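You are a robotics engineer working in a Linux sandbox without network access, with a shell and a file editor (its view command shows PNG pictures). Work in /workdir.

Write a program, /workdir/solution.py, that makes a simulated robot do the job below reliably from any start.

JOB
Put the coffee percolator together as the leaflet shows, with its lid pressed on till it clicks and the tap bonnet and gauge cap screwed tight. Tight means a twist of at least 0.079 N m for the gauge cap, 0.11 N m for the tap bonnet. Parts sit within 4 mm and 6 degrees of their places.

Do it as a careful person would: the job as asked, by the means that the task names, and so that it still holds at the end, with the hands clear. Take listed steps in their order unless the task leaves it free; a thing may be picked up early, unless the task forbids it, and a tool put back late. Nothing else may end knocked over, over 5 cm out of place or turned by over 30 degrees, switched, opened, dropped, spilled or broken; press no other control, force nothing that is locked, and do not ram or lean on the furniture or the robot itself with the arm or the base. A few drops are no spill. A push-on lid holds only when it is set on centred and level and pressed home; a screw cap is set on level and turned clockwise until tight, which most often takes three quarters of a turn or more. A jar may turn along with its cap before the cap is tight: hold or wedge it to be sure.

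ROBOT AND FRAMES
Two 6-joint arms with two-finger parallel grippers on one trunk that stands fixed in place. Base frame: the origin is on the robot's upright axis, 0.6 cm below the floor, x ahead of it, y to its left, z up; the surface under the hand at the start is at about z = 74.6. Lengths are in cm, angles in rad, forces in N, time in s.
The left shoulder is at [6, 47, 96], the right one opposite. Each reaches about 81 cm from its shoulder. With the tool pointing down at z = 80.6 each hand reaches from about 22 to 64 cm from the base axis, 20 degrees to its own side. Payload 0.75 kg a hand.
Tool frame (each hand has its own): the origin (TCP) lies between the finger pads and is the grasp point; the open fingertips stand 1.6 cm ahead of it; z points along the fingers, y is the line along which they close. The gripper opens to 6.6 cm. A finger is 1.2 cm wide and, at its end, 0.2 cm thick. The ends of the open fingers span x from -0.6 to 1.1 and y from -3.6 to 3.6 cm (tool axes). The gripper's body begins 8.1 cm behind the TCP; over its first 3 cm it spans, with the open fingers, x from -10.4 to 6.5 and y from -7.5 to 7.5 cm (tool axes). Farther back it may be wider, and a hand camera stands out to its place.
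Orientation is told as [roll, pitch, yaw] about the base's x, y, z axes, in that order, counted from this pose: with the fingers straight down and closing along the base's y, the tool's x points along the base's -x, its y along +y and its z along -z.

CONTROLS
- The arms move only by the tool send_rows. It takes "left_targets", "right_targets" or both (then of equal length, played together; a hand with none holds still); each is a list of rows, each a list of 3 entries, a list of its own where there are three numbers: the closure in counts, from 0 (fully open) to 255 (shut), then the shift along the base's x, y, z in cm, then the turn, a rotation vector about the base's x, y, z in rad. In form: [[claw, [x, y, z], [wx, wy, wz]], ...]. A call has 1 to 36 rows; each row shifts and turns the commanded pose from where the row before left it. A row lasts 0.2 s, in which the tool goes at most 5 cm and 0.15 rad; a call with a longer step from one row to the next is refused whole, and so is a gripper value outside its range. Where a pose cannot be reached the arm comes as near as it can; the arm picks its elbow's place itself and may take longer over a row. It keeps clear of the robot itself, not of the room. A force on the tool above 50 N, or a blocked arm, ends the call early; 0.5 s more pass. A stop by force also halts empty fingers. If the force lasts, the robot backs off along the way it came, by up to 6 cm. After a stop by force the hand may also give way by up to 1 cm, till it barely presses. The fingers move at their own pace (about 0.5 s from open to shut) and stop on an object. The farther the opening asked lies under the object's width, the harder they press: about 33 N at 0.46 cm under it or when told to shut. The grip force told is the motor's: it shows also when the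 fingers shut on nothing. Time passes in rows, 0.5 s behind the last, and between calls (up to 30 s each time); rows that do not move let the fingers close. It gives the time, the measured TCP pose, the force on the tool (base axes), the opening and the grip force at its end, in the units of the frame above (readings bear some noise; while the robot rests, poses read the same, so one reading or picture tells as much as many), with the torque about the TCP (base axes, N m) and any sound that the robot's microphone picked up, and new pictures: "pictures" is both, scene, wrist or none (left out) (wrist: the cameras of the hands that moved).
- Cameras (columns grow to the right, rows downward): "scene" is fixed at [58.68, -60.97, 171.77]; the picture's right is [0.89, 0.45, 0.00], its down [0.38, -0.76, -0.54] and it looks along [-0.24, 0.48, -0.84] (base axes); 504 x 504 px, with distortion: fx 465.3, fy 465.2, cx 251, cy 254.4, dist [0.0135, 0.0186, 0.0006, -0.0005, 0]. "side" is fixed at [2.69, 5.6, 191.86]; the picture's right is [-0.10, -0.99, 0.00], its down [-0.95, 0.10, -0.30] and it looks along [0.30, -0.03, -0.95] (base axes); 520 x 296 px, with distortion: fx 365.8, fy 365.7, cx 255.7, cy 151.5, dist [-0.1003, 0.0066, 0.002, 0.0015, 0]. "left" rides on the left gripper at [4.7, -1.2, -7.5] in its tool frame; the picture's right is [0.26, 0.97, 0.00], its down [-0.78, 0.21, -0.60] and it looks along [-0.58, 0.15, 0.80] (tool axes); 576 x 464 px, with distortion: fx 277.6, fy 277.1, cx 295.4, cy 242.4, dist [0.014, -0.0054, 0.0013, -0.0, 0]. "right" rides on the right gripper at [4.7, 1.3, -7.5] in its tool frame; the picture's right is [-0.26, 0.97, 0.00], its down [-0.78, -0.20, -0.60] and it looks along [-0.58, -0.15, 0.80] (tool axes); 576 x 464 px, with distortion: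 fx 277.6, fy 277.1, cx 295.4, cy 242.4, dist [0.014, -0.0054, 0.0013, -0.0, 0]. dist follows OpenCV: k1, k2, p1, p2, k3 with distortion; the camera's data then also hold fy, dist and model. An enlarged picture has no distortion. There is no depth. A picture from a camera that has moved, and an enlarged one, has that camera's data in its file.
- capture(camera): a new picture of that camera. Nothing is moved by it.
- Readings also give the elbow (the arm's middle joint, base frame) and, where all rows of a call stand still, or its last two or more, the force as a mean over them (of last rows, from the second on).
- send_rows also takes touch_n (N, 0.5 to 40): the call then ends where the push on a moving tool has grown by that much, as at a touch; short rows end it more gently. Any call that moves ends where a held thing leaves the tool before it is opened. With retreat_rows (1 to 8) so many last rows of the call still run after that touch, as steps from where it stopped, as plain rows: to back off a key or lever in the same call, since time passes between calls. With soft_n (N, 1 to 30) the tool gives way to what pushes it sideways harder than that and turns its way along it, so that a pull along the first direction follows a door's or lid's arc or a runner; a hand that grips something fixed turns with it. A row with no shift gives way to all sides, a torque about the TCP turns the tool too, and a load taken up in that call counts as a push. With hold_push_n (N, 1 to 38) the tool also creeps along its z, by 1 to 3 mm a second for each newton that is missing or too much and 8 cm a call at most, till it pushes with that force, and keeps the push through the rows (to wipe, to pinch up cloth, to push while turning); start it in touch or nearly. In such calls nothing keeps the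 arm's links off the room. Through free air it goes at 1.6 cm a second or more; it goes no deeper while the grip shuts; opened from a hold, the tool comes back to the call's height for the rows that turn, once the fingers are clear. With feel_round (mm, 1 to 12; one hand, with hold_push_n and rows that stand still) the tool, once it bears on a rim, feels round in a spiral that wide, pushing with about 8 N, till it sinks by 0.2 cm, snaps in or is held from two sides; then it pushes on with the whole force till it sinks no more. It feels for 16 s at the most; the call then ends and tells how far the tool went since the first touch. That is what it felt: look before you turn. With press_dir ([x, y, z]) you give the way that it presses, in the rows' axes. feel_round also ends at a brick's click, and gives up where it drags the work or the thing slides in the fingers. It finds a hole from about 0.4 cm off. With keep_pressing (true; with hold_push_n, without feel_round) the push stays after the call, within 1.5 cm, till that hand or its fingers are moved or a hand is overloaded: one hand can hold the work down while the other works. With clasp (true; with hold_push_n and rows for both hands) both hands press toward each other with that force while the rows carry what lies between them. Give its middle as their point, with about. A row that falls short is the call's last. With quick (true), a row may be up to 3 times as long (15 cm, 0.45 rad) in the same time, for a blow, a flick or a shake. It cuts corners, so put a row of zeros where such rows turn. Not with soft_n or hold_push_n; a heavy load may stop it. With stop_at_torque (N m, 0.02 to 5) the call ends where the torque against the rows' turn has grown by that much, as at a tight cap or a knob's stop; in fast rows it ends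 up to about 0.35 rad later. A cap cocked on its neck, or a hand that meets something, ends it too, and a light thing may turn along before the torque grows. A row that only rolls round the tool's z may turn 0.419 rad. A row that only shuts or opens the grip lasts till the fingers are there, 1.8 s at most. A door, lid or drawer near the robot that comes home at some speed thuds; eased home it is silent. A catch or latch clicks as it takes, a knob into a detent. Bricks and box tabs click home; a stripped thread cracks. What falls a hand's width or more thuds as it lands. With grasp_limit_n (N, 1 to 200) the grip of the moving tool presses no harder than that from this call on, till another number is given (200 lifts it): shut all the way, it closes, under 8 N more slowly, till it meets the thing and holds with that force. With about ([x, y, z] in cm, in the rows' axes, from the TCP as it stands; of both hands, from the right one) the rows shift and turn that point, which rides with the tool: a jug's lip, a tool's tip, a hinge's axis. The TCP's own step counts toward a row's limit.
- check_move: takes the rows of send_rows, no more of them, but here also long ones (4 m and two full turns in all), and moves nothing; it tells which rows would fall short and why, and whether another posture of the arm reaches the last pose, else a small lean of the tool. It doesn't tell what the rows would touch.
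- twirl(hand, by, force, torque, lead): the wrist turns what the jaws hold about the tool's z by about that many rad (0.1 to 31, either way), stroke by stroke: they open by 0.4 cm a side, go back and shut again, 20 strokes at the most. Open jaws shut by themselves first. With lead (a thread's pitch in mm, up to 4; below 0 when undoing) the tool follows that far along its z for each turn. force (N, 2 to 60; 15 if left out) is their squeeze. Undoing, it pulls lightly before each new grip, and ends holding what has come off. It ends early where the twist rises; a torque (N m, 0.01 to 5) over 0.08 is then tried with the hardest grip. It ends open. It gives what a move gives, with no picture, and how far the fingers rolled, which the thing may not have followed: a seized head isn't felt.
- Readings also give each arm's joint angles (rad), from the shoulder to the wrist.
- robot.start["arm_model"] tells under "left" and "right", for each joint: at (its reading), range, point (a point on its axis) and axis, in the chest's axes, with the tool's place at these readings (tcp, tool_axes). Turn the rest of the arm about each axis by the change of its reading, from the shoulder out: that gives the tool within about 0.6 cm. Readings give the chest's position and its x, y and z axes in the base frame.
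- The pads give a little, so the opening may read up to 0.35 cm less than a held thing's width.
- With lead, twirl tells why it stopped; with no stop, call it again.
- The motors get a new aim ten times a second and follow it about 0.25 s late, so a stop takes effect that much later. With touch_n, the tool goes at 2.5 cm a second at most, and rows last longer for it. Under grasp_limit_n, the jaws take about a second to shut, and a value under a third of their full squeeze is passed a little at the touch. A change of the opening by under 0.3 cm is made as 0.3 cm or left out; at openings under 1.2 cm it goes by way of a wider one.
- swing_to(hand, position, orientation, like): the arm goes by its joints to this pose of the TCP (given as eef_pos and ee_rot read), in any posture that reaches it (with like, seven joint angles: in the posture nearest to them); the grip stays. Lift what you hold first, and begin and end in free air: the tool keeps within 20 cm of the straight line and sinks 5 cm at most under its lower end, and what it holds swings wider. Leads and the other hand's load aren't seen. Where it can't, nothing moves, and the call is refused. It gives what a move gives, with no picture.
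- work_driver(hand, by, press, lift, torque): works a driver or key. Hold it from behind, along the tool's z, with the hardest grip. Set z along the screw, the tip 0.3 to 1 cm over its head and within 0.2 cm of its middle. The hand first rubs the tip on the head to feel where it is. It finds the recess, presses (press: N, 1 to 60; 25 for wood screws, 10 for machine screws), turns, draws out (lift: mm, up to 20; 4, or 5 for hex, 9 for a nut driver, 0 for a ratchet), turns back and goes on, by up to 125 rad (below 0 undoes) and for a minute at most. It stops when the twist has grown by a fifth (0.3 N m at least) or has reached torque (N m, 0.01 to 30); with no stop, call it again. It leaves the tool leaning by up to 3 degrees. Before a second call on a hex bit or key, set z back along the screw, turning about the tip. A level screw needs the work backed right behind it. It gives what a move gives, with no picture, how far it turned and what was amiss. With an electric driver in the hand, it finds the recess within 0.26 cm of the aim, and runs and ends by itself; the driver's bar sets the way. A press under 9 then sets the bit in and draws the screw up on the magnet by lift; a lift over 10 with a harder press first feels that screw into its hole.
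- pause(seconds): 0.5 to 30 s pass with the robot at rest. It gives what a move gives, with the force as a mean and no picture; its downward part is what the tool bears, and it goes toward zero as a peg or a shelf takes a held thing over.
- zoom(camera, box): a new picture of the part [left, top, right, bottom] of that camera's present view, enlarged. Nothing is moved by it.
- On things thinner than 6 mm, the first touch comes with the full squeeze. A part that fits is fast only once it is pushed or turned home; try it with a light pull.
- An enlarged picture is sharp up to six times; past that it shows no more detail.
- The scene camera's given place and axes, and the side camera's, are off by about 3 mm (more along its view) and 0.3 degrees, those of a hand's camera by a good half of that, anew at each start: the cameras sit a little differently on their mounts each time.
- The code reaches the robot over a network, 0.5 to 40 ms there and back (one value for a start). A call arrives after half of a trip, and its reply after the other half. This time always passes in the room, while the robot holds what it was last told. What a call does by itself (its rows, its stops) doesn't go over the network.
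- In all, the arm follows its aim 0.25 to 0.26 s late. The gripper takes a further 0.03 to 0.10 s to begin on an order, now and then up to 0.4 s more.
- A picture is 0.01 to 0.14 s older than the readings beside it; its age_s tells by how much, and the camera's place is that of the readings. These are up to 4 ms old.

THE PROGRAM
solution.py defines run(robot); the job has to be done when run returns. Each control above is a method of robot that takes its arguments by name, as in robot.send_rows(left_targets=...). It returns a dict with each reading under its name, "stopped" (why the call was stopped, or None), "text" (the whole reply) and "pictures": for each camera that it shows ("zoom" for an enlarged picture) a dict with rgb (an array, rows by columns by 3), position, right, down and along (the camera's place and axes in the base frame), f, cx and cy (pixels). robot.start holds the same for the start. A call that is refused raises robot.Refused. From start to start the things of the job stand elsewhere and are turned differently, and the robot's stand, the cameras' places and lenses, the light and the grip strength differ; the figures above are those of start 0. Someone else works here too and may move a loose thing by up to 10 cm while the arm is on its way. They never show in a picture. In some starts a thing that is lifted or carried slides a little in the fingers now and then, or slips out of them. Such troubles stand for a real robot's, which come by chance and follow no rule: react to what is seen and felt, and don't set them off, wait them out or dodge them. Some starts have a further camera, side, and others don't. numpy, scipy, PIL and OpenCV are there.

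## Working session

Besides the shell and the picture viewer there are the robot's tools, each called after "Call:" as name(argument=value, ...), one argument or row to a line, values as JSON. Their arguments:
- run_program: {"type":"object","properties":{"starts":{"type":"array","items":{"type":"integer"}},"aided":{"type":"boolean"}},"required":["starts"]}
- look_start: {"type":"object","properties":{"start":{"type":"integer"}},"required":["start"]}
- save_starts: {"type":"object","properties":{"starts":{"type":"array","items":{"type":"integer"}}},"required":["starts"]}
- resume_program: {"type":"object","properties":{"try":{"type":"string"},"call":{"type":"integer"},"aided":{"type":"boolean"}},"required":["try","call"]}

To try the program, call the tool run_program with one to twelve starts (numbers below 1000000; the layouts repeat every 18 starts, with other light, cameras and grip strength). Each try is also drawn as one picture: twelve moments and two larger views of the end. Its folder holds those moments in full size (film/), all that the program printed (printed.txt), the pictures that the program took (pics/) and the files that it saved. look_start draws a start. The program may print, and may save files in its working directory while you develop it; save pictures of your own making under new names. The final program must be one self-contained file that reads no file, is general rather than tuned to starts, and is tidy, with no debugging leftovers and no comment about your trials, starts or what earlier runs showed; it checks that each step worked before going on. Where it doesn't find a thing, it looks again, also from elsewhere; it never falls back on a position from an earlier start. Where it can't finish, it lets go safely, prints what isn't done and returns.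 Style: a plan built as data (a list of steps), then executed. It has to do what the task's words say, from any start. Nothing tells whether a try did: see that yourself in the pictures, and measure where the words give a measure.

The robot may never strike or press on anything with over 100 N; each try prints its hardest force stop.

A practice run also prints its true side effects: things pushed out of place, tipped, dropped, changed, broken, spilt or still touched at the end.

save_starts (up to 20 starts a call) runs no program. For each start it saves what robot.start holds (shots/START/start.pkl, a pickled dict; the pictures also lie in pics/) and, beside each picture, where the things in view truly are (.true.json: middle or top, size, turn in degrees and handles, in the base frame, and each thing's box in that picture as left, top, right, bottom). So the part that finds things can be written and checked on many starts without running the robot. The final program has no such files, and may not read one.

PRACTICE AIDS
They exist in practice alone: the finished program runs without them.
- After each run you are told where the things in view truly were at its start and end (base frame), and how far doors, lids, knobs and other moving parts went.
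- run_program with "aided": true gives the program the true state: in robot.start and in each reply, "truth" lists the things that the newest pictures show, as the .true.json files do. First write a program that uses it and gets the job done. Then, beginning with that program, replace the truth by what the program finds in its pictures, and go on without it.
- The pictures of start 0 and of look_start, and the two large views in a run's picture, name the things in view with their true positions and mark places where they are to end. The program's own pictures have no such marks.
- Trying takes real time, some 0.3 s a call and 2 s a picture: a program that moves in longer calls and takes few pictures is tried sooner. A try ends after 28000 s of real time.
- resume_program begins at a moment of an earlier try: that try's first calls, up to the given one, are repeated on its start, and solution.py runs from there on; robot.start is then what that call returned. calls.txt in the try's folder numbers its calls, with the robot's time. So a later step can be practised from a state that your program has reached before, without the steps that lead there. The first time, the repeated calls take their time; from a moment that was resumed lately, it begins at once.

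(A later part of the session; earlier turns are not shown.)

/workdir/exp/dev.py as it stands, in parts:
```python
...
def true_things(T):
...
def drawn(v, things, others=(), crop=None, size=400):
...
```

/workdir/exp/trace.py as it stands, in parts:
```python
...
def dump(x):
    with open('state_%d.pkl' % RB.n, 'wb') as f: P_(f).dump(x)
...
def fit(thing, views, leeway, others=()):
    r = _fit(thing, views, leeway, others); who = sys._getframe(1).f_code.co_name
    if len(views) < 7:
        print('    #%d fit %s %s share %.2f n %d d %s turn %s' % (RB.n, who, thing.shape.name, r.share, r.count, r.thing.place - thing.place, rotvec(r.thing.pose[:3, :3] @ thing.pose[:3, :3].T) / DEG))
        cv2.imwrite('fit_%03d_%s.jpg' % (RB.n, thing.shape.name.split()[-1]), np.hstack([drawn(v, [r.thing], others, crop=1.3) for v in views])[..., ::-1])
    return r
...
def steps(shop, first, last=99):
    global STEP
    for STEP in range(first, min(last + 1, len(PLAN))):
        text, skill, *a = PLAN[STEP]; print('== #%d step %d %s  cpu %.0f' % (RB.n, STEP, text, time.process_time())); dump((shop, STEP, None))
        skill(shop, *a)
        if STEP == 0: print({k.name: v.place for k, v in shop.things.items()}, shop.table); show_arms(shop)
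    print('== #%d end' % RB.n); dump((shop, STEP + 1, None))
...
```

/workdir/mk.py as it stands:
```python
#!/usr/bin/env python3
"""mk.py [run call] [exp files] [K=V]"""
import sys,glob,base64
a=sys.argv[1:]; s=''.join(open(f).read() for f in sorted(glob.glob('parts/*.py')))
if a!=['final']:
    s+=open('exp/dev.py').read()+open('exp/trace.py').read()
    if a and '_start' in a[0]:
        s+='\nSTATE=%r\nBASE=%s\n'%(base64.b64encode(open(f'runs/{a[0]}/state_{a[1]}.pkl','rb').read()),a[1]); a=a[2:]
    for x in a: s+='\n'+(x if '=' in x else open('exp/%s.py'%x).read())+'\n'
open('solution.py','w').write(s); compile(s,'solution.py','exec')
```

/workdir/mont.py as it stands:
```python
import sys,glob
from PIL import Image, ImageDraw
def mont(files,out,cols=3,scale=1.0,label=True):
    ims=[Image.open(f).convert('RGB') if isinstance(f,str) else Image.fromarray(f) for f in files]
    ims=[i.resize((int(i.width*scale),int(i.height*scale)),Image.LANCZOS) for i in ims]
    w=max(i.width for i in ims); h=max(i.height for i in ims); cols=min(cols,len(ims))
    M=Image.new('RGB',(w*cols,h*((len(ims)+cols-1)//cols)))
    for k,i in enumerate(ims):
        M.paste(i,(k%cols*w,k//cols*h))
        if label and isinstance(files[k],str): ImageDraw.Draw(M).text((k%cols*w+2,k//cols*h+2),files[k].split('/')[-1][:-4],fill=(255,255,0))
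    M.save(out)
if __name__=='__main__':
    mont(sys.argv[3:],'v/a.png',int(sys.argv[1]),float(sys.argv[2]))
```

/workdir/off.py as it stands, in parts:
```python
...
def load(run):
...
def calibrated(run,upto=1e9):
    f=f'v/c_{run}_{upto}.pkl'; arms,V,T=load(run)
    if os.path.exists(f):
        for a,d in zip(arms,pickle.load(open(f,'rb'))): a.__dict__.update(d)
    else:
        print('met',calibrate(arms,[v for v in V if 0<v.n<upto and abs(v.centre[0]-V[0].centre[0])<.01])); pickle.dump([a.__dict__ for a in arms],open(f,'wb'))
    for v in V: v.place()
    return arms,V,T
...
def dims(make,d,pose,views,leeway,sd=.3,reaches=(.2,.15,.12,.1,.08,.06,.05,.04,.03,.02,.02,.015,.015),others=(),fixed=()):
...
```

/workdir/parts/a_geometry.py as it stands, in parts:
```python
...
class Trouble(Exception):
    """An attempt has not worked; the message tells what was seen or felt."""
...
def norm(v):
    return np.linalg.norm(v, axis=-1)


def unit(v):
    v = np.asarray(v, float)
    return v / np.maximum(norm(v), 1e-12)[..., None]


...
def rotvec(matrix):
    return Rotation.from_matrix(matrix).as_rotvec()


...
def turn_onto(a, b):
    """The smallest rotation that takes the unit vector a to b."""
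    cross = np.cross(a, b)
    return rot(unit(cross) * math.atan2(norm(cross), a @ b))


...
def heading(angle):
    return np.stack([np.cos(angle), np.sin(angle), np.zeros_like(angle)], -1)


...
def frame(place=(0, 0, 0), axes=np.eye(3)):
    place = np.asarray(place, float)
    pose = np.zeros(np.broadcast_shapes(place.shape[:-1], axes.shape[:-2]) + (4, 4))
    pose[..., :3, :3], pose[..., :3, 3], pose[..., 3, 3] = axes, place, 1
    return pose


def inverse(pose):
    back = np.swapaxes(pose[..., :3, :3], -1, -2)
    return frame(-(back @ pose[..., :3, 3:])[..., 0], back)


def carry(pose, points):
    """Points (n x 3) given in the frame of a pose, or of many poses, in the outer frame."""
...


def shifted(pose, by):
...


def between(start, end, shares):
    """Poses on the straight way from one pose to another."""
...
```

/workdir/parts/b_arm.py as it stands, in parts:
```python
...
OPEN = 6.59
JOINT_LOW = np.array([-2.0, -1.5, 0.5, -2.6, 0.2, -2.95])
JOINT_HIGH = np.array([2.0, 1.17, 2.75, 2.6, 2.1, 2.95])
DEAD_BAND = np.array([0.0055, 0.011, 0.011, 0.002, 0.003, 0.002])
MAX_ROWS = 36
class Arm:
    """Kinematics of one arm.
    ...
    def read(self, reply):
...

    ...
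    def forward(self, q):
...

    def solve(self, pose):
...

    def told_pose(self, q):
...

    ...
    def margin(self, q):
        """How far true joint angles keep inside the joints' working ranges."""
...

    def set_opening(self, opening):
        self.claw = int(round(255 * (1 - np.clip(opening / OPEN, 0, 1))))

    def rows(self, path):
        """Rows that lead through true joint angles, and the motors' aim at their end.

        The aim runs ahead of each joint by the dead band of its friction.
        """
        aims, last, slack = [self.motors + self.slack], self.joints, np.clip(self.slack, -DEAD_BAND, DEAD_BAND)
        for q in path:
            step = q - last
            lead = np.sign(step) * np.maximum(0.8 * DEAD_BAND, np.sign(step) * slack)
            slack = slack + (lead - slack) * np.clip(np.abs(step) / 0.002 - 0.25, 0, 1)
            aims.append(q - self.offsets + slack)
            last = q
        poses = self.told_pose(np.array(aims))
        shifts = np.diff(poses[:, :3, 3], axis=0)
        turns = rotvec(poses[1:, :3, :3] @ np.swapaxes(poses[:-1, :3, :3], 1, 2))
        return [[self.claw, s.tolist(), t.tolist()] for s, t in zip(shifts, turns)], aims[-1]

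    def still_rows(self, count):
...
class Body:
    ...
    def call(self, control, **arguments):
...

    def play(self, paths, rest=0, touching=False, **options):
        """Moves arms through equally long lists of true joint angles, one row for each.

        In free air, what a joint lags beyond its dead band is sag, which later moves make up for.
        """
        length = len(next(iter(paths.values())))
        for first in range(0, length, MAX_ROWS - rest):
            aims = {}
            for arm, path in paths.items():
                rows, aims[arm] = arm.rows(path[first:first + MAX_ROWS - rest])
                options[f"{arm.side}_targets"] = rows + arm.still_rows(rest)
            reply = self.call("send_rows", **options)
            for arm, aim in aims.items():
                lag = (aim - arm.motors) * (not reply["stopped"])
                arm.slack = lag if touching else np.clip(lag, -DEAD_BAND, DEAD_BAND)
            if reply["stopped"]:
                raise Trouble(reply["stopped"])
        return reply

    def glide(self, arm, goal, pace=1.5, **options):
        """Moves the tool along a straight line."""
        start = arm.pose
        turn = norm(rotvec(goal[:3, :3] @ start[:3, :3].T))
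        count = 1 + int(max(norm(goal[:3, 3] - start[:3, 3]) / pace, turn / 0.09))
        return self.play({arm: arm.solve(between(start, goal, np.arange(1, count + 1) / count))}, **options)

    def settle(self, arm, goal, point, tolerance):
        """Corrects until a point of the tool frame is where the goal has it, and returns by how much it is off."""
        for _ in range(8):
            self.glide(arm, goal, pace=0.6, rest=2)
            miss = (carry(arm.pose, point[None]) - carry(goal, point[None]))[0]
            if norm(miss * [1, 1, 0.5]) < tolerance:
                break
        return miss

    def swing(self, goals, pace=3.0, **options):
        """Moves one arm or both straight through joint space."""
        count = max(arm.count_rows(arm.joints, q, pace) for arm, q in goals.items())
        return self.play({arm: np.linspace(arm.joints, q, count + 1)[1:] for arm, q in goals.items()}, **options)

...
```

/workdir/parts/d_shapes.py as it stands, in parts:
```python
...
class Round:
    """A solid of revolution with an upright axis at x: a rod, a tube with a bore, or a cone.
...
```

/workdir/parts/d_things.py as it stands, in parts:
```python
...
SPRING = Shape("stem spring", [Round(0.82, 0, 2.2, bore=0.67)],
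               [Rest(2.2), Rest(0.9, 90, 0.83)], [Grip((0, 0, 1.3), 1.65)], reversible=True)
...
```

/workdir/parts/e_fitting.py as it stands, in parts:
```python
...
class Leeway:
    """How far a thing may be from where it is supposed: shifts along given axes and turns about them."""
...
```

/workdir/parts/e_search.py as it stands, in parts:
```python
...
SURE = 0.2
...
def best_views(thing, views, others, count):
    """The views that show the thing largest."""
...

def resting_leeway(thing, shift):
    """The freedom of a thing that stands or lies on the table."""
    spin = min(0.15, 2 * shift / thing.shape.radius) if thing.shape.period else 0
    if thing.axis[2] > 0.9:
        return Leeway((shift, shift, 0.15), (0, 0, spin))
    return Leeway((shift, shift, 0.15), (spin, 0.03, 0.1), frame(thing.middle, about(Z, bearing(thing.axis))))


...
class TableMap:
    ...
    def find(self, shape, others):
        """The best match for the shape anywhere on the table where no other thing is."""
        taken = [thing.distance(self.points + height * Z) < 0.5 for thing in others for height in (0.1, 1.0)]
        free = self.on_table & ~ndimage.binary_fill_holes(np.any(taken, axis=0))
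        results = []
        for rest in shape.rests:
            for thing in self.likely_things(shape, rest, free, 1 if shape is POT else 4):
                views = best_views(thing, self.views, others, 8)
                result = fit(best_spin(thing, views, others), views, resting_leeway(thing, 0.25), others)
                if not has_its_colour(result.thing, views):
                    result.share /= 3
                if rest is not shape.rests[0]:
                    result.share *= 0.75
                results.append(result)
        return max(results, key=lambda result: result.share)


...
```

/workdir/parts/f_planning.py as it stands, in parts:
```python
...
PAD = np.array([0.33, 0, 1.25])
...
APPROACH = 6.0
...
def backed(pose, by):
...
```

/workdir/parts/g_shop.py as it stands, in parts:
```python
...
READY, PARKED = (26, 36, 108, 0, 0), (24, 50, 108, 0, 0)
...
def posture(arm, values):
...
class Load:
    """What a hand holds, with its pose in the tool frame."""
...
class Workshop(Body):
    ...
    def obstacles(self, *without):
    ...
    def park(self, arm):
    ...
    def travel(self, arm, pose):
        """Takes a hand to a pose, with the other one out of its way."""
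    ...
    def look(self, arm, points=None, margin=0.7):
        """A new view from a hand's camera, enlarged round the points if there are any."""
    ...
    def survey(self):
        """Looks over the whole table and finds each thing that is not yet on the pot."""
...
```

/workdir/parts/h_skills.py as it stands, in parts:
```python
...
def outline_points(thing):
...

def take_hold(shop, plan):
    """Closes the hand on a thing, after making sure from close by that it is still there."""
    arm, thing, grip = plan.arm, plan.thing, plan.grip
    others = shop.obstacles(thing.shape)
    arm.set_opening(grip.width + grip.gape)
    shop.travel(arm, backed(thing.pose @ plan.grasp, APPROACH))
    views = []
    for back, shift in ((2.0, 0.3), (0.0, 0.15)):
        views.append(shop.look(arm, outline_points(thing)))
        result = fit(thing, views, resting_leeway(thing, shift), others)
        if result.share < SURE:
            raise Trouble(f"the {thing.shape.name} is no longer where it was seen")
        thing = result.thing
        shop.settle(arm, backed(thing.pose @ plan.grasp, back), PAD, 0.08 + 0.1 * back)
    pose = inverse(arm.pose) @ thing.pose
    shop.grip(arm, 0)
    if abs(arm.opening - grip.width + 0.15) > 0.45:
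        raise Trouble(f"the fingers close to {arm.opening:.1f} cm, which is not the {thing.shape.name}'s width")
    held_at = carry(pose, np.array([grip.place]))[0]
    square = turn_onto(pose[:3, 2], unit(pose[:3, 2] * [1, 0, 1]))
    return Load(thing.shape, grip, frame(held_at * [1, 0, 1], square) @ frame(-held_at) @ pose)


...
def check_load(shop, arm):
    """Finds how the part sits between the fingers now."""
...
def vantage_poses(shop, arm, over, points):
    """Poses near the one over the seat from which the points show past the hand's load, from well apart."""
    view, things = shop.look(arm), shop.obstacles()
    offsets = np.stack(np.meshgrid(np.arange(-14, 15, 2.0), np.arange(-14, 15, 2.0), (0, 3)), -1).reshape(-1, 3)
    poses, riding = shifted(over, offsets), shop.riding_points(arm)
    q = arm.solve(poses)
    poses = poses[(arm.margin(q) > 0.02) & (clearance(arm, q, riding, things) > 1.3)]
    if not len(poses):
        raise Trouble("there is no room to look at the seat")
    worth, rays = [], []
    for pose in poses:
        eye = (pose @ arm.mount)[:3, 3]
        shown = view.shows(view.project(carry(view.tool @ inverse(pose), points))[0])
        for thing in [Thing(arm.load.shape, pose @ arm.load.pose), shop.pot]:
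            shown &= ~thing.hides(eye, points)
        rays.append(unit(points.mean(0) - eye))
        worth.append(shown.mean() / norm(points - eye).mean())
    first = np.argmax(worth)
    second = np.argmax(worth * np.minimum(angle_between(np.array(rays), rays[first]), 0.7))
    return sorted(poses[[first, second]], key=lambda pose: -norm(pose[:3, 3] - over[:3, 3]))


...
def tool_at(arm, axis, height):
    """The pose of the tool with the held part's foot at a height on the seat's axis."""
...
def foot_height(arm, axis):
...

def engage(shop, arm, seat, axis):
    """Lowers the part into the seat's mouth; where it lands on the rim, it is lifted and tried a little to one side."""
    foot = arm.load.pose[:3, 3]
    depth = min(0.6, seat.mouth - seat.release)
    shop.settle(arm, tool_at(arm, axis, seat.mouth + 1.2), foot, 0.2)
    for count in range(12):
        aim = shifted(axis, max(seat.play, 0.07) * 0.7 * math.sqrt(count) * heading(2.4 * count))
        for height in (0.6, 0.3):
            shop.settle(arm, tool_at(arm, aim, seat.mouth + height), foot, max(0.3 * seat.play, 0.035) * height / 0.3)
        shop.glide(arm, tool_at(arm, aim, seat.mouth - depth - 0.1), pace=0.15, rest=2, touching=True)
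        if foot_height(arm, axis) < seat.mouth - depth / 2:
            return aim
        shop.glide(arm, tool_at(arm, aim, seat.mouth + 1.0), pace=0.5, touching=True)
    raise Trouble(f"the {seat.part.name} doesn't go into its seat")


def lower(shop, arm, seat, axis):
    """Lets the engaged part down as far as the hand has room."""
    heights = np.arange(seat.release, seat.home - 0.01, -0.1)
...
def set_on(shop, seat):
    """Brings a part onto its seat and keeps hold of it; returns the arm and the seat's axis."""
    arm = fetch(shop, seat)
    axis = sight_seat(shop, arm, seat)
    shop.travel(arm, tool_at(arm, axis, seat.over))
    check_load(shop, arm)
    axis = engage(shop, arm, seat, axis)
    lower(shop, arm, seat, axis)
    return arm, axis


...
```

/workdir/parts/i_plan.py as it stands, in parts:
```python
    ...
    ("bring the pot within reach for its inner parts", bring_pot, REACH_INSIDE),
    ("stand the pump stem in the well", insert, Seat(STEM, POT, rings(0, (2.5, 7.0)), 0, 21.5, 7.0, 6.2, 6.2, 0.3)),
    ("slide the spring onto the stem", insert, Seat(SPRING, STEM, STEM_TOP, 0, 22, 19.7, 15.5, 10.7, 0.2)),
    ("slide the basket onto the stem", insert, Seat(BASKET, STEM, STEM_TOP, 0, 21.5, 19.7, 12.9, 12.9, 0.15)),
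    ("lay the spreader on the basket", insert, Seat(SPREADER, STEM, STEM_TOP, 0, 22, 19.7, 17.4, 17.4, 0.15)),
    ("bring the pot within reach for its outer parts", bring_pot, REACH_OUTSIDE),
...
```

```bash
cd /workdir && cat > t9.py <<'E'
from off import *
np.set_printoptions(formatter={'float':lambda x:'%5.1f'%x})
L=pickle.load(open('runs/016_start0/log.pkl','rb')); a=Arm('right',L[0][2]); a.read(L[3][2]); m0=a.motors; j0=np.delete(L[3][2]['right_joint angles'],2); P0=a.told_pose(m0)
print(L[8][2]['right_eef_pos'],L[8][2]['right_ee_rot'],L[8][2]['right_joint angles'],L[8][2]['right_elbow'],L[8][2]['chest position'],L[8][2]['chest axes'])
for n,k,r in L[7:28]+L[46:]:
    a.read(r); print((a.motors-m0)*1e3,(np.delete(r['right_joint angles'],2)-j0)*1e3,r['chest position'],r['right_elbow'])
E
python3 t9.py
```

```text
[35.77, -15.06, 97.62] [0.007, -0.169, 0.518] [0.843, 0.182, 0.0, 1.628, -0.052, 1.169, 0.34] [13.52, -38.61, 124.4] [0.0, 0.0, 96.0] [[1.0, 0.0, 0.0], [0.0, 1.0, 0.0], [0.0, 0.0, 1.0]]
[  0.0   0.0   0.0   0.0   0.0   0.0] [  0.0   0.0   0.0   0.0   0.0   0.0] [0.0, 0.0, 96.0] [13.52, -38.61, 124.4]
[ -0.9  -0.4   0.5   2.0  -0.8  -0.6] [  0.0   0.0   0.0   0.0   0.0   0.0] [0.0, 0.0, 96.0] [13.52, -38.61, 124.4]
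[ -0.5   5.1  -3.1  -6.3  -2.1  -0.8] [  0.0   5.0  -3.0  -7.0  -1.0  -1.0] [0.0, 0.0, 96.0] [13.59, -38.5, 124.4]
[ -0.5   8.5  -2.6  -4.6  -1.3  -1.3] [  0.0  10.0  -3.0  -6.0   0.0  -1.0] [0.0, 0.0, 96.0] [13.69, -38.42, 124.29]
[ -0.6  11.8  -3.5  -1.7  -0.4  -5.4] [  0.0  12.0  -3.0  -4.0   0.0  -5.0] [0.0, 0.0, 96.0] [13.69, -38.31, 124.28]
[ -1.0  16.2  -3.4  -2.0  -2.7  -5.5] [  0.0  17.0  -3.0  -4.0  -1.0  -5.0] [0.0, 0.0, 96.0] [13.8, -38.23, 124.19]
[ -0.5  21.1  -3.6  -0.5  -2.6 -11.3] [  0.0  22.0  -3.0  -2.0  -1.0 -12.0] [0.0, 0.0, 96.0] [13.92, -38.09, 124.2]
[ -0.9  29.9  -7.4  -5.0   1.2 -11.7] [  0.0  29.0  -7.0  -7.0   2.0 -12.0] [0.0, 0.0, 96.0] [14.1, -38.0, 124.11]
[ -0.6  30.5  -7.6  -6.1   1.1 -11.0] [  0.0  31.0  -7.0  -7.0   2.0 -12.0] [0.0, 0.0, 96.0] [14.09, -37.89, 124.11]
[ -0.3  31.9  -6.0  -5.1   1.0 -10.9] [  0.0  33.0  -7.0  -6.0   4.0 -12.0] [0.0, 0.0, 96.0] [14.1, -37.88, 124.02]
[  0.2  36.9  -8.2  -4.7   0.1  -9.4] [  0.0  36.0  -7.0  -6.0   0.0 -12.0] [0.0, 0.0, 96.0] [14.2, -37.81, 123.99]
[  0.1  36.7  -8.5  -4.5   3.8 -10.7] [  0.0  36.0  -8.0  -6.0   6.0 -12.0] [0.0, 0.0, 96.0] [14.2, -37.81, 123.99]
[  0.2  36.3 -10.9  -3.8   8.4 -11.0] [  0.0  36.0 -12.0  -6.0   9.0 -12.0] [0.0, 0.0, 96.0] [14.2, -37.81, 123.99]
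[ -0.8  36.2 -10.5  -0.9  -2.2 -11.0] [  0.0  36.0 -12.0  -2.0   0.0 -12.0] [0.0, 0.0, 96.0] [14.2, -37.81, 123.99]
[ -0.6  37.1 -11.4  -0.9   4.1 -10.8] [  0.0  36.0 -12.0  -2.0   6.0 -12.0] [0.0, 0.0, 96.0] [14.2, -37.81, 123.99]
[ -1.0  36.5 -13.5   0.2  -3.1 -11.8] [  0.0  36.0 -14.0  -2.0  -1.0 -12.0] [0.0, 0.0, 96.0] [14.2, -37.81, 123.99]
[ -0.3  36.4 -13.1  -1.3  -0.7 -10.5] [  0.0  36.0 -14.0  -2.0   2.0 -12.0] [0.0, 0.0, 96.0] [14.2, -37.81, 123.99]
[ -0.1  35.8 -12.8  -1.6   4.9 -10.3] [  0.0  36.0 -14.0  -2.0   7.0 -12.0] [0.0, 0.0, 96.0] [14.2, -37.81, 123.99]
[ -0.9  28.6 -14.3  -1.9  -1.1 -12.2] [  0.0  27.0 -14.0  -4.0   0.0 -12.0] [0.0, 0.0, 96.0] [13.99, -37.99, 124.09]
[ -0.2  28.9 -14.5  -3.4   1.5 -11.0] [  0.0  29.0 -14.0  -4.0   2.0 -12.0] [0.0, 0.0, 96.0] [13.99, -37.99, 124.09]
[  0.7  22.3 -15.0  -4.3   3.6  -9.1] [  0.0  22.0 -14.0  -4.0   4.0 -12.0] [0.0, 0.0, 96.0] [13.89, -38.1, 124.2]
[  0.5  17.3 -12.9  -2.8   3.9 -10.0] [  0.0  17.0 -14.0  -4.0   6.0 -12.0] [0.0, 0.0, 96.0] [13.81, -38.22, 124.21]
[  0.5  17.3 -12.9  -2.8   3.9 -10.0] [  0.0  17.0 -14.0  -4.0   6.0 -12.0] [0.0, 0.0, 96.0] [13.81, -38.22, 124.21]
[  0.5  17.2 -13.2  -2.8   4.3 -10.0] [  0.0  17.0 -14.0  -4.0   6.0 -12.0] [0.0, 0.0, 96.0] [13.81, -38.22, 124.21]
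[ -0.4  18.1 -17.2  -3.2  15.0 -10.9] [  0.0  17.0 -15.0  -4.0  16.0 -10.0] [0.0, 0.0, 96.0] [13.81, -38.22, 124.21]
[  0.3  17.3 -16.0  -4.7  10.8  -9.6] [  0.0  17.0 -15.0  -4.0  13.0 -10.0] [0.0, 0.0, 96.0] [13.81, -38.22, 124.21]
[  0.7  17.0 -14.9  -5.4  20.8  -9.1] [  0.0  17.0 -15.0  -4.0  23.0 -10.0] [0.0, 0.0, 96.0] [13.81, -38.22, 124.21]
[  0.7  16.9 -15.1  -5.4  21.1  -9.1] [  0.0  17.0 -15.0  -4.0  23.0 -10.0] [0.0, 0.0, 96.0] [13.81, -38.22, 124.21]
[ -0.1  17.3 -16.7  -4.6  33.7  -9.3] [  0.0  17.0 -15.0  -4.0  35.0 -10.0] [0.0, 0.0, 96.0] [13.81, -38.22, 124.21]
[ -0.1  17.3 -16.7  -4.6  33.7  -9.3] [  0.0  17.0 -15.0  -4.0  35.0 -10.0] [0.0, 0.0, 96.0] [13.81, -38.22, 124.21]
[ -0.4  17.4 -16.8  -3.9  32.4  -9.9] [  0.0  17.0 -15.0  -4.0  34.0 -10.0] [0.0, 0.0, 96.0] [13.81, -38.22, 124.21]
[ -0.3  17.5 -17.0  -4.6  33.8  -9.5] [  0.0  17.0 -15.0  -4.0  35.0 -10.0] [0.0, 0.0, 96.0] [13.81, -38.22, 124.21]
[ -0.1  17.5 -18.1  -4.6  34.8  -9.4] [  0.0  17.0 -17.0  -4.0  35.0 -10.0] [0.0, 0.0, 96.0] [13.81, -38.22, 124.21]
[  0.3  16.1 -16.4  -4.0  27.0  -9.1] [  0.0  17.0 -17.0  -4.0  28.0 -10.0] [0.0, 0.0, 96.0] [13.81, -38.22, 124.21]
[  0.3  16.1 -16.4  -4.0  27.0  -9.1] [  0.0  17.0 -17.0  -4.0  28.0 -10.0] [0.0, 0.0, 96.0] [13.81, -38.22, 124.21]
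[ -0.1  16.8 -16.7  -4.2  19.3 -10.3] [  0.0  17.0 -17.0  -4.0  21.0 -10.0] [0.0, 0.0, 96.0] [13.81, -38.22, 124.21]
[ -0.1  16.8 -16.7  -4.2  19.3 -10.3] [  0.0  17.0 -17.0  -4.0  21.0 -10.0] [0.0, 0.0, 96.0] [13.81, -38.22, 124.21]
[  0.3  15.6 -15.9  -4.4  10.1  -9.8] [  0.0  17.0 -17.0  -4.0  13.0 -10.0] [0.0, 0.0, 96.0] [13.81, -38.22, 124.21]
[  0.3  15.6 -15.9  -4.4  10.1  -9.8] [  0.0  17.0 -17.0  -4.0  13.0 -10.0] [0.0, 0.0, 96.0] [13.81, -38.22, 124.21]
[ -0.5  16.2 -16.0  -2.1   0.6 -10.5] [  0.0  17.0 -17.0  -4.0   4.0 -10.0] [0.0, 0.0, 96.0] [13.81, -38.22, 124.21]
[ -0.5  16.2 -16.0  -2.1   0.6 -10.5] [  0.0  17.0 -17.0  -4.0   4.0 -10.0] [0.0, 0.0, 96.0] [13.81, -38.22, 124.21]
```

```bash
cd /workdir && cat > exp/e7.py <<'E'
def main(shop, step, extra):
    np.set_printoptions(formatter={'float':lambda x:'%3.0f'%x})
    a=shop.arms[1]; out=open('o.txt','w')
    b=shop.arms[0]; shop.swing({b:b.solve(posture(b,PARKED))}); r=shop.swing({a:a.solve(posture(a,(36,15,98,-30,10)))},rest=3)
    c=a.motors.copy(); m0=np.delete(r['right_joint angles'],2); c0=c.copy()
    def step(d,dither,rest=3,**k):
        nonlocal c
        P=a.told_pose(np.array([c,c+d+dither*np.eye(6)[5],c+d])); c=c+d
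        rows=[[0,(Q[:3,3]-R[:3,3]).tolist(),rotvec(Q[:3,:3]@R[:3,:3].T).tolist()] for R,Q in zip(P,P[1:])]
        r=shop.call('send_rows',right_targets=rows+a.still_rows(rest),**k); show(r)
    def show(r): print((c-c0)[[1,2,4]]*1e3,(np.delete(r['right_joint angles'],2)-m0)*1e3,a.force*10,file=out)
    for j in (1,4):
        for s in [0]*2+[1]*6+[-1]*10: step(s*0.004*np.eye(6)[j],0.05)
        print(file=out)
    for s in [1]*10: step(s*0.002*np.eye(6)[4],0.1)
E
./mk.py e7
```

```text
(no output)
```

Call:
run_program(
  starts=[0],
  aided=true,
)

```text
start 0: the program ran to its end; ended at 78 s after 48 calls; force stops 0; side effects: none; picture: runs/017_start0/film.png
truly, at the start (base frame, cm): percolator pot middle [49.8, -0.7, 84.6], turned -96.0 degrees; pump stem middle [35.6, 30.5, 81.4], turned -108.0 degrees; stem spring middle [29.3, 10.7, 75.7], turned 29.0 degrees; coffee basket middle [44.0, 19.8, 76.9], turned -177.0 degrees; water spreader middle [46.3, 34.0, 75.3], turned 74.0 degrees; gauge tube middle [48.0, -38.4, 80.3], turned -93.0 degrees; tap seal middle [38.3, -42.0, 75.7], turned 46.0 degrees; percolator lid middle [43.1, -22.9, 76.9], turned 88.0 degrees; gauge cap middle [43.0, -47.7, 75.7], turned 136.0 degrees; tap bonnet middle [33.1, -36.0, 76.4], turned -12.0 degrees; tube holder middle [48.0, -38.4, 76.1], turned -93.0 degrees; leaflet middle [62.1, -37.5, 87.9], turned 88.0 degrees; leaflet middle [65.6, 36.4, 87.9], turned -92.0 degrees
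truly, at the end (base frame, cm): percolator pot middle [49.8, -0.7, 84.6], turned -96.0 degrees; pump stem middle [35.6, 30.5, 81.4], turned -108.0 degrees; stem spring middle [29.3, 10.7, 75.7], turned 29.0 degrees; coffee basket middle [44.0, 19.8, 76.9], turned -177.0 degrees; water spreader middle [46.3, 34.0, 75.3], turned 74.0 degrees; gauge tube middle [48.0, -38.4, 80.3], turned -93.0 degrees; tap seal middle [38.3, -42.0, 75.7], turned 46.0 degrees; percolator lid middle [43.1, -22.9, 76.9], turned 88.0 degrees; gauge cap middle [43.0, -47.7, 75.7], turned 136.0 degrees; tap bonnet middle [33.1, -36.0, 76.4], turned -12.0 degrees; tube holder middle [48.0, -38.4, 76.1], turned -93.0 degrees; leaflet middle [62.1, -37.5, 87.9], turned 88.0 degrees; brass cross middle [73.7, -11.8, 77.7], turned 88.0 degrees
```

```bash
cd /workdir && cat runs/017_start0/o.txt | tr -s ' '
```

```text
[ 0 0 0] [ 0 3 -5 0 0 -8] [-16 -14 -5]
[ 0 0 0] [ 0 3 -5 -4 -1 -3] [-15 -15 -8]
[ 4 0 0] [ 0 8 -8 -4 -1 -1] [-13 -12 -1]
[ 8 0 0] [ 0 13 -10 -4 2 -5] [-14 -11 -0]
[ 12 0 0] [ 0 17 -10 0 0 -7] [-13 -16 -3]
[ 16 0 0] [ 0 20 -10 -4 4 -3] [-20 -16 -5]
[ 20 0 0] [ 0 24 -10 -4 0 -3] [ -6 -2 4]
[ 24 0 0] [ 0 26 -10 -6 0 -1] [ -8 -13 -1]
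[ 20 0 0] [ 0 26 -10 -2 2 -3] [-11 -11 -2]
[ 16 0 0] [ 0 26 -10 -4 2 -8] [-10 -8 -6]
[ 12 0 0] [ 0 26 -10 -4 -1 -5] [ 1 2 -5]
[ 8 0 0] [ 0 26 -10 -4 4 -3] [ 1 1 -6]
[ 4 0 0] [ 0 26 -12 -2 7 -8] [-12 -14 -10]
[ 0 0 0] [ 0 24 -12 -4 2 -5] [ 8 8 -7]
[ -4 0 0] [ 0 22 -12 -6 4 -14] [ -1 3 -12]
[ -8 0 0] [ 0 19 -12 -2 0 -7] [ 7 12 -4]
[-12 0 0] [ 0 15 -12 -6 2 -7] [ 5 6 -11]
[-16 0 0] [ 0 10 -12 -4 0 -5] [ 7 9 -6]

[-16 0 0] [ 0 10 -12 -6 -1 -3] [ 7 7 -9]
[-16 0 0] [ 0 10 -12 -6 4 -7] [ 3 2 -11]
[-16 0 4] [ 0 10 -12 -6 7 -7] [ 7 7 -11]
[-16 0 8] [ 0 8 -12 -6 11 -1] [ 2 5 -11]
[-16 0 12] [ 0 8 -12 -4 13 -5] [ 7 11 -7]
[-16 0 16] [ 0 6 -12 -4 14 -5] [ 11 15 -3]
[-16 0 20] [ 0 6 -12 -4 20 -8] [ 11 17 -4]
[-16 0 24] [ 0 6 -12 -4 25 -3] [ 2 3 -8]
[-16 0 20] [ 0 6 -12 -4 27 -3] [ -5 -7 -14]
[-16 0 16] [ 0 6 -12 -4 21 -5] [ -3 -5 -11]
[-16 0 12] [ 0 6 -12 -6 16 -3] [ -2 -4 -10]
[-16 0 8] [ 0 6 -12 -4 9 -7] [ 2 7 -10]
[-16 0 4] [ 0 6 -12 -2 11 -1] [ -5 -8 -8]
[-16 0 0] [ 0 6 -12 -7 2 -5] [ 7 6 -10]
[-16 0 -4] [ 0 6 -12 -4 -5 -7] [ 7 9 -2]
[-16 0 -8] [ 0 6 -12 -4 -5 -8] [ 4 7 -8]
[-16 0 -12] [ 0 6 -12 -6 -14 -3] [ 8 10 -4]
[-16 0 -16] [ 0 6 -12 -4 -14 -3] [ 5 8 -7]

[-16 0 -14] [ 0 6 -12 -6 -14 -5] [ 3 8 -5]
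[-16 0 -12] [ 0 6 -12 -4 -14 -7] [ 12 14 -1]
[-16 0 -10] [ 0 6 -12 -6 -8 -3] [ 2 4 -8]
[-16 0 -8] [ 0 6 -12 -6 -8 -3] [ 8 7 -4]
[-16 0 -6] [ 0 6 -12 0 -3 -8] [ 4 6 -7]
[-16 0 -4] [ 0 6 -12 -4 -7 -7] [ 12 13 -2]
[-16 0 -2] [ 0 6 -12 -6 2 2] [ 4 3 -7]
[-16 0 0] [ 0 6 -12 0 2 -8] [ 6 8 -7]
[-16 0 2] [ 0 6 -12 -4 6 -1] [ 2 -2 -10]
[-16 0 4] [ 0 6 -12 -6 7 -3] [ 0 1 -6]
```

```bash
cd /workdir && ls runs/014_start0/*.jpg | tr '\n' ' ' | sed 's/runs.014_start0.//g'; python3 -c "
import cv2,numpy as np
ims=[cv2.imread('runs/014_start0/fit_%s.jpg'%n) for n in ('057_pot','141_pot','072_pot','141_stem','172_spreader','093_spring','144_basket')]
t=[i[:,k:k+400] for i in ims for k in range(0,i.shape[1],400)]
from mont import mont
mont([x[...,::-1].copy() for x in t],'v/a.png',4,.8)"
```

```text
fit_019_pot.jpg fit_022_pot.jpg fit_036_pot.jpg fit_040_stem.jpg fit_042_stem.jpg fit_048_stem.jpg fit_052_pot.jpg fit_056_pot.jpg fit_057_pot.jpg fit_060_stem.jpg fit_072_pot.jpg fit_072_stem.jpg fit_075_spring.jpg fit_077_spring.jpg fit_082_spring.jpg fit_087_pot.jpg fit_090_pot.jpg fit_091_pot.jpg fit_091_stem.jpg fit_093_spring.jpg fit_113_pot.jpg fit_113_spring.jpg fit_116_basket.jpg fit_120_basket.jpg fit_131_basket.jpg fit_136_pot.jpg fit_140_pot.jpg fit_141_pot.jpg fit_141_stem.jpg fit_144_basket.jpg fit_167_basket.jpg fit_167_pot.jpg fit_170_spreader.jpg fit_172_spreader.jpg 
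```

View /workdir/v/a.png

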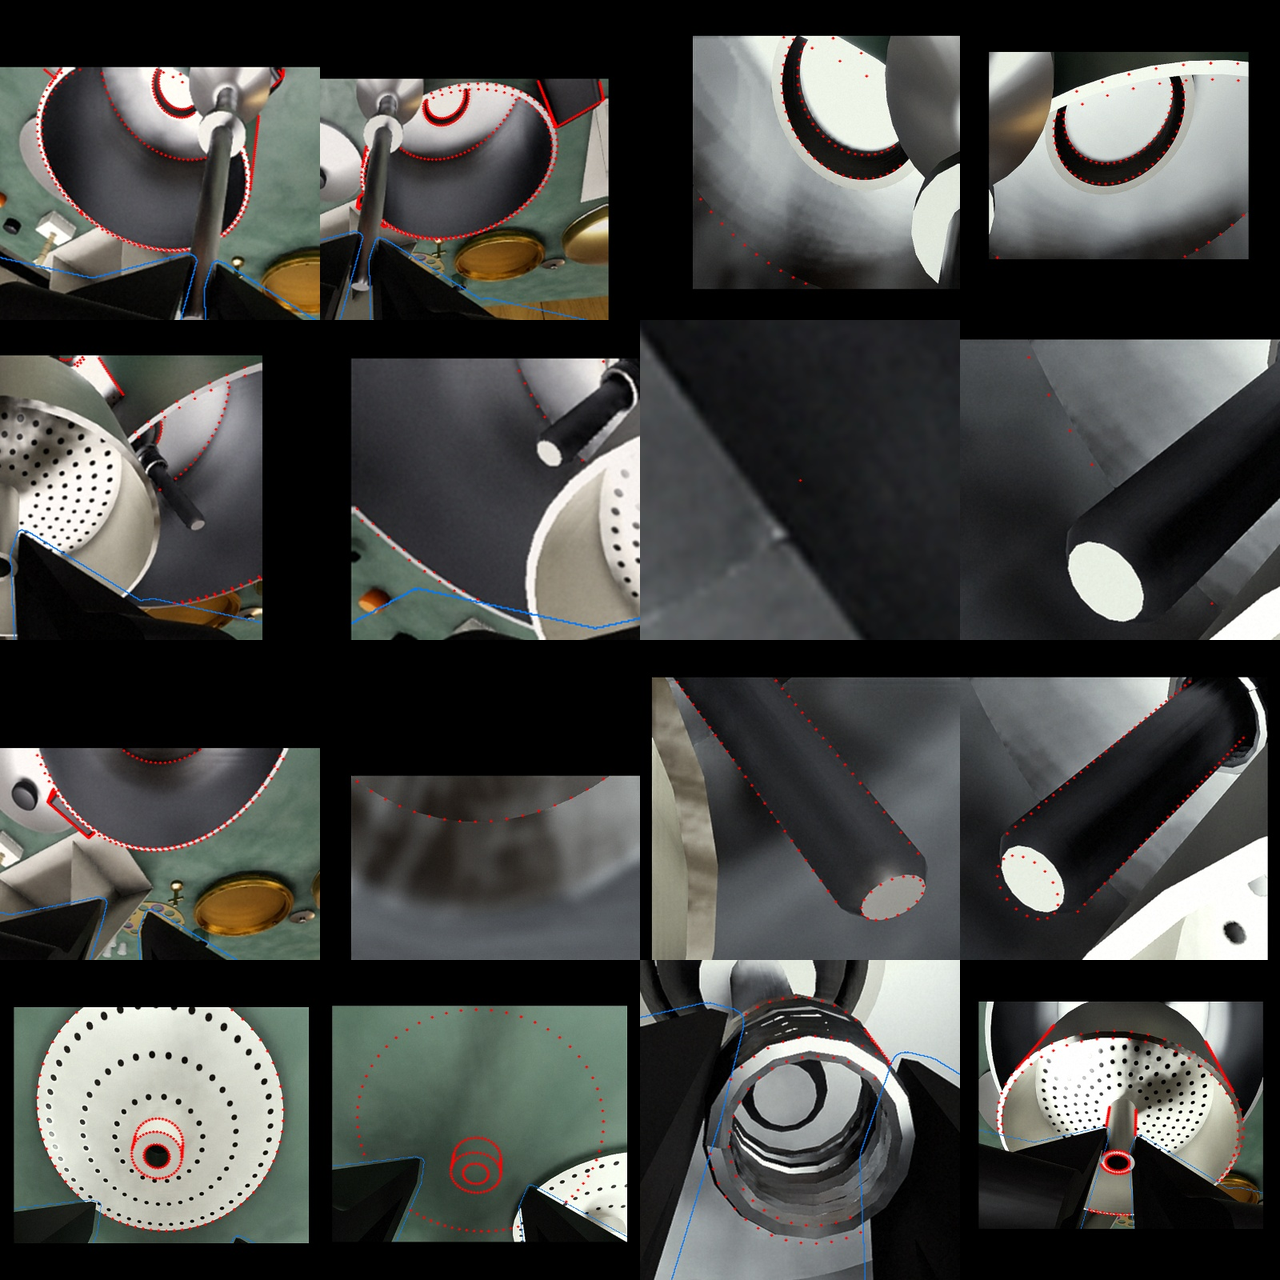

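```bash
cd /workdir && cat > ed.py <<'E'
def sub(p,*pairs):
    p='/workdir/'+(p if '/' in p else 'parts/'+p); s=open(p).read()
    for a,b in zip(pairs[::2],pairs[1::2]):
        assert s.count(a)==1,(s.count(a),a); s=s.replace(a,b)
    open(p,'w').write(s)
def func(p,name,new):
    """replace a top-level def/class or a method"""
    import re
    p='/workdir/'+(p if '/' in p else 'parts/'+p); s=open(p).read()
    m=re.search(r'^( *)(def|class) %s\b'%name,s,re.M); assert m,name
    e=re.compile(r'\n+(?= {0,%d}[^ \n])'%len(m.group(1))).search(s,m.end()); end=e.start() if e else len(s.rstrip('\n'))
    new=new.strip('\n')
    open(p,'w').write(s[:m.start()]+new+s[end:] if new else s[:m.start()]+(s[e.end():] if e else ''))
E
python3 - <<'E'
from ed import *
sub('b_arm.py','DEAD_BAND = np.array([0.0055, 0.011, 0.011, 0.002, 0.003, 0.002])','DEAD_BAND = np.array([0.0055, 0.0105, 0.007, 0.001, 0.001, 0.002])',
'''            lead = np.sign(step) * np.maximum(0.8 * DEAD_BAND, np.sign(step) * slack)
            slack = slack + (lead - slack) * np.clip(np.abs(step) / 0.002 - 0.25, 0, 1)
            aims.append(q - self.offsets + slack)
            last = q
''','''            moving = np.abs(step) > 0.002
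            slack, last = np.where(moving, np.sign(step) * DEAD_BAND, slack), np.where(moving, q, last)
            aims.append(q - self.offsets + slack)
''',
'''    def set_opening(self''','''    def nudged(self, q, point, shifts):
        """Joint angles with which the wrist alone shifts a point of the tool frame sideways."""
        places = carry(self.forward(q + 1e-3 * np.eye(7, 6)[[3, 4, 6]]), point[None])[:, 0, :2]
        levers = 1e3 * (places[:2] - places[2])
        return q + shifts[..., :2] @ levers.T @ np.linalg.inv(levers @ levers.T + 4 * np.eye(2)) @ np.eye(6)[3:5]

    def trimmed(self, goal, point):
        """Joint angles for a goal; stiff joints that would hardly move stay put, and the wrist makes up for them."""
        q = self.solve(goal)
        q[:3] = np.where(np.abs(q - self.joints) < 0.004, self.joints, q)[:3]
        return self.nudged(q, point, (carry(goal, point[None]) - carry(self.forward(q), point[None]))[0])

    def set_opening(self''',
'JOINT_LOW = np.array([-2.0, -1.5, 0.5,','JOINT_LOW = np.array([-2.0, -1.5, 0.58,')
func('b_arm.py','play','''
    def play(self, paths, rest=0, touching=False, **options):
        """Moves arms through equally long lists of true joint angles, one row for each.

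        In free air, what a joint lags beyond its dead band is sag, which later moves make up for.
        """
        length = len(next(iter(paths.values())))
        for first in range(0, length, MAX_ROWS - rest):
            aims, before = {}, {arm: arm.motors for arm in paths}
            for arm, path in paths.items():
                rows, aims[arm] = arm.rows(path[first:first + MAX_ROWS - rest])
                options[f"{arm.side}_targets"] = rows + arm.still_rows(rest)
            reply = self.call("send_rows", **options)
            for arm, (aim, lead) in aims.items():
                lag = aim - arm.motors
                sliding = (arm.motors - before[arm]) * lead > 0.004 * DEAD_BAND
                arm.slack = lag if touching else np.clip(lag + 0.7 * sliding * (lead - lag), -DEAD_BAND, DEAD_BAND)
                arm.slack *= not reply["stopped"]
            if reply["stopped"]:
                raise Trouble(reply["stopped"])
        return reply
''')
sub('b_arm.py','zip(shifts, turns)], aims[-1]','zip(shifts, turns)], (aims[-1], slack)',"and the motors' aim at their end.","and the motors' aim and its lead at their end.")
func('b_arm.py','glide','''
    def glide(self, arm, goal, pace=1.5, **options):
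        """Moves the tool along a straight line."""
        start = arm.pose
        turn = norm(rotvec(goal[:3, :3] @ start[:3, :3].T))
        count = 1 + int(max(norm(goal[:3, 3] - start[:3, 3]) / pace, turn / 0.09))
        return self.play({arm: arm.solve(between(start, goal, np.arange(1, count + 1) / count))}, **options)
''')
sub('b_arm.py','self.glide(arm, goal, pace=0.6, rest=2)','self.glide(arm, arm.forward(arm.trimmed(goal, point)), pace=0.6, rest=2)',
'if norm(miss * [1, 1, 0.5]) < tolerance:','if norm(miss[:2]) < tolerance and abs(miss[2]) < tolerance + 0.1:')
func('h_skills.py','take_hold','''
def take_hold(shop, plan):
    """Closes the hand on a thing, making sure on the way in that it is still there."""
    arm, thing, grip = plan.arm, plan.thing, plan.grip
    others, views = shop.obstacles(thing.shape), []
    arm.set_opening(grip.width + grip.gape)
    shop.travel(arm, backed(thing.pose @ plan.grasp, APPROACH))
    for back in (APPROACH, 2.5, 0.0):
        if views:
            shop.settle(arm, backed(thing.pose @ plan.grasp, back), PAD, 0.08 + 0.1 * back)
        views.append(shop.look(arm, outline_points(thing)))
        thing = fit(plan.thing, views, resting_leeway(thing, 0.3, 0.03), others).thing
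        if fit(thing, views[-1:], Leeway((0.04, 0.04, 0.04)), others).share < SURE:
            raise Trouble(f"the {thing.shape.name} is no longer where it was seen")
    pose = inverse(arm.pose) @ thing.pose
    shop.grip(arm, 0)
    if abs(arm.opening - grip.width + 0.15) > 0.45:
        raise Trouble(f"the fingers close to {arm.opening:.1f} cm, which is not the {thing.shape.name}'s width")
    held_at = carry(pose, np.array([grip.place]))[0]
    square = turn_onto(pose[:3, 2], unit(pose[:3, 2] * [1, 0, 1]))
    return Load(thing.shape, grip, frame(held_at * [1, 0, 1], square) @ frame(-held_at) @ pose)
''')
sub('e_search.py','def resting_leeway(thing, shift):','def resting_leeway(thing, shift, rise):','Leeway((shift, shift, 0.15), (0, 0, spin))','Leeway((shift, shift, rise), (0, 0, spin))','Leeway((shift, shift, 0.15), (spin,','Leeway((shift, shift, rise), (spin,','resting_leeway(thing, 0.25)','resting_leeway(thing, 0.25, 0.15)')
func('h_skills.py','engage','''
def engage(shop, arm, seat, axis):
    """Lowers the part into the seat's mouth; if it lands on the rim, the wrist stirs it lightly till it sinks."""
    foot = arm.load.pose[:3, 3]
    depth = min(0.6, seat.mouth - seat.release)
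    for _ in range(3):
        for height, tolerance in ((1.3, 0.2), (0.7, 0.12), (0.3, 0.03 + 0.3 * seat.play)):
            shop.settle(arm, tool_at(arm, axis, seat.mouth + height), foot, tolerance)
        shop.glide(arm, shifted(arm.pose, (seat.mouth - depth - foot_height(arm, axis)) * Z), pace=0.15, rest=1, touching=True)
        for radius in (0.15, 0.3, 0):
            if foot_height(arm, axis) < seat.mouth - depth / 2:
                return
            if radius:
                shop.stir(arm, foot, radius)
        shop.glide(arm, tool_at(arm, axis, seat.mouth + 1.5), pace=0.5, rest=3, touching=True)
        check_load(shop, arm)
    raise Trouble(f"the {seat.part.name} doesn't go into its seat")
''')
sub('h_skills.py','    axis = engage(shop, arm, seat, axis)\n','    engage(shop, arm, seat, axis)\n','(arm.margin(q) > 0.02) & (clear','(arm.margin(q) > 0.05) & (clear')
sub('b_arm.py','''        poses = self.told_pose(np.array(aims))
        shifts = np.diff(poses[:, :3, 3], axis=0)
        turns = rotvec(poses[1:, :3, :3] @ np.swapaxes(poses[:-1, :3, :3], 1, 2))
        return [[self.claw, s.tolist(), t.tolist()] for s, t in zip(shifts, turns)], (aims[-1], slack)
''','''        return self.steps(np.array(aims)), (aims[-1], slack)

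    def steps(self, aims):
        """Rows that take the motors' aim from the first of these angles through the others."""
        poses = self.told_pose(aims)
        shifts = np.diff(poses[:, :3, 3], axis=0)
        turns = rotvec(poses[1:, :3, :3] @ np.swapaxes(poses[:-1, :3, :3], 1, 2))
        return [[self.claw, s.tolist(), t.tolist()] for s, t in zip(shifts, turns)]
''','''    def swing(self''','''    def urge(self, arm, changes, **options):
        """Adds to the motors' aims row by row, so that a push that the arm gives is kept."""
        aims = arm.motors + arm.slack + np.r_[np.zeros((1, 6)), changes]
        reply = self.call("send_rows", **{f"{arm.side}_targets": arm.steps(aims) + arm.still_rows(3)}, **options)
        arm.slack = (aims[-1] - arm.motors) * (not reply["stopped"])
        if reply["stopped"]:
            raise Trouble(reply["stopped"])
        return reply

    def stir(self, arm, point, radius):
        """Leads a point of the tool frame round by the wrist, in a spiral that widens and narrows again."""
        shares = np.linspace(0, 1, 33)
        shifts = radius * np.sin(math.pi * shares[:, None] ** 1.5) * heading(4.5 * math.tau * shares)
        return self.urge(arm, arm.nudged(arm.joints, point, shifts) - arm.joints)

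    def swing(self''')
sub('i_plan.py','21.5, 7.0, 6.2, 6.2','21.5, 7.0, 6.0, 6.0','22, 19.7, 15.5, 10.7','22, 19.5, 15.5, 10.5','21.5, 19.7, 12.9, 12.9','21.5, 19.5, 12.8, 12.7','22, 19.7, 17.4, 17.4','22, 19.5, 17.2, 17.2')
E
cat >> parts/h_skills.py <<'E'


def recover(shop):
    """After a trouble: frees the hands, takes them out of the way and looks at everything anew."""
    for arm in shop.arms:
        if norm(arm.pose[:3, 3] - posture(arm, PARKED)[:3, 3]) > 4:
            shop.grip(arm, arm.opening + 1.5)
            arm.load = None
            shop.glide(arm, backed(arm.pose, APPROACH))
            shop.park(arm)
    shop.survey()
E
python3 - <<'E'
from ed import *
sub('exp/trace.py','        skill(shop, *a)\n','''        try: skill(shop, *a)
        except Trouble as t:
            print('TROUBLE', t)
            if any(x.load for x in shop.arms): raise
            recover(shop); dump((shop, STEP, None)); print('  #%d state recovered' % RB.n); skill(shop, *a)
''')
E
cat > t10.py <<'E'
from off import *
arms,V,T=calibrated('014_start0',17); by={v.n:v for v in V}
mk=lambda r,b,h:[Round(r,0,h,bore=b)]
W=true_things(T); s=W[SPRING]; s.pose[2,3]=75.02
tv=best_views(s,[v for v in V if 0<v.n<17],[],6); s=fit(s,tv,Leeway((.5,.5,0))).thing; print(s.place)
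s=fit(s,tv+[by[75],by[77]],Leeway((.2,.2,0))).thing; print(s.place)
t=dims(mk,dict(r=.82,b=.67,h=2.2),s.pose,[by[75],by[77]],Leeway((.1,.1,0)),reaches=(.05,.04,.03,.02,.02),sd=.1)
mont([drawn(v,[s],crop=1.3,size=500) for v in (by[75],by[77])]+[drawn(by[113],[],size=500)],'v/a.png',3)
E
python3 t10.py; ./mk.py LAST=7
```

```text
met 914
[29.24 10.54 75.02]
[29.25 10.56 75.02]
share 0.34 [29.25 10.56 75.02] r=0.782 b=0.681 h=2.029
```

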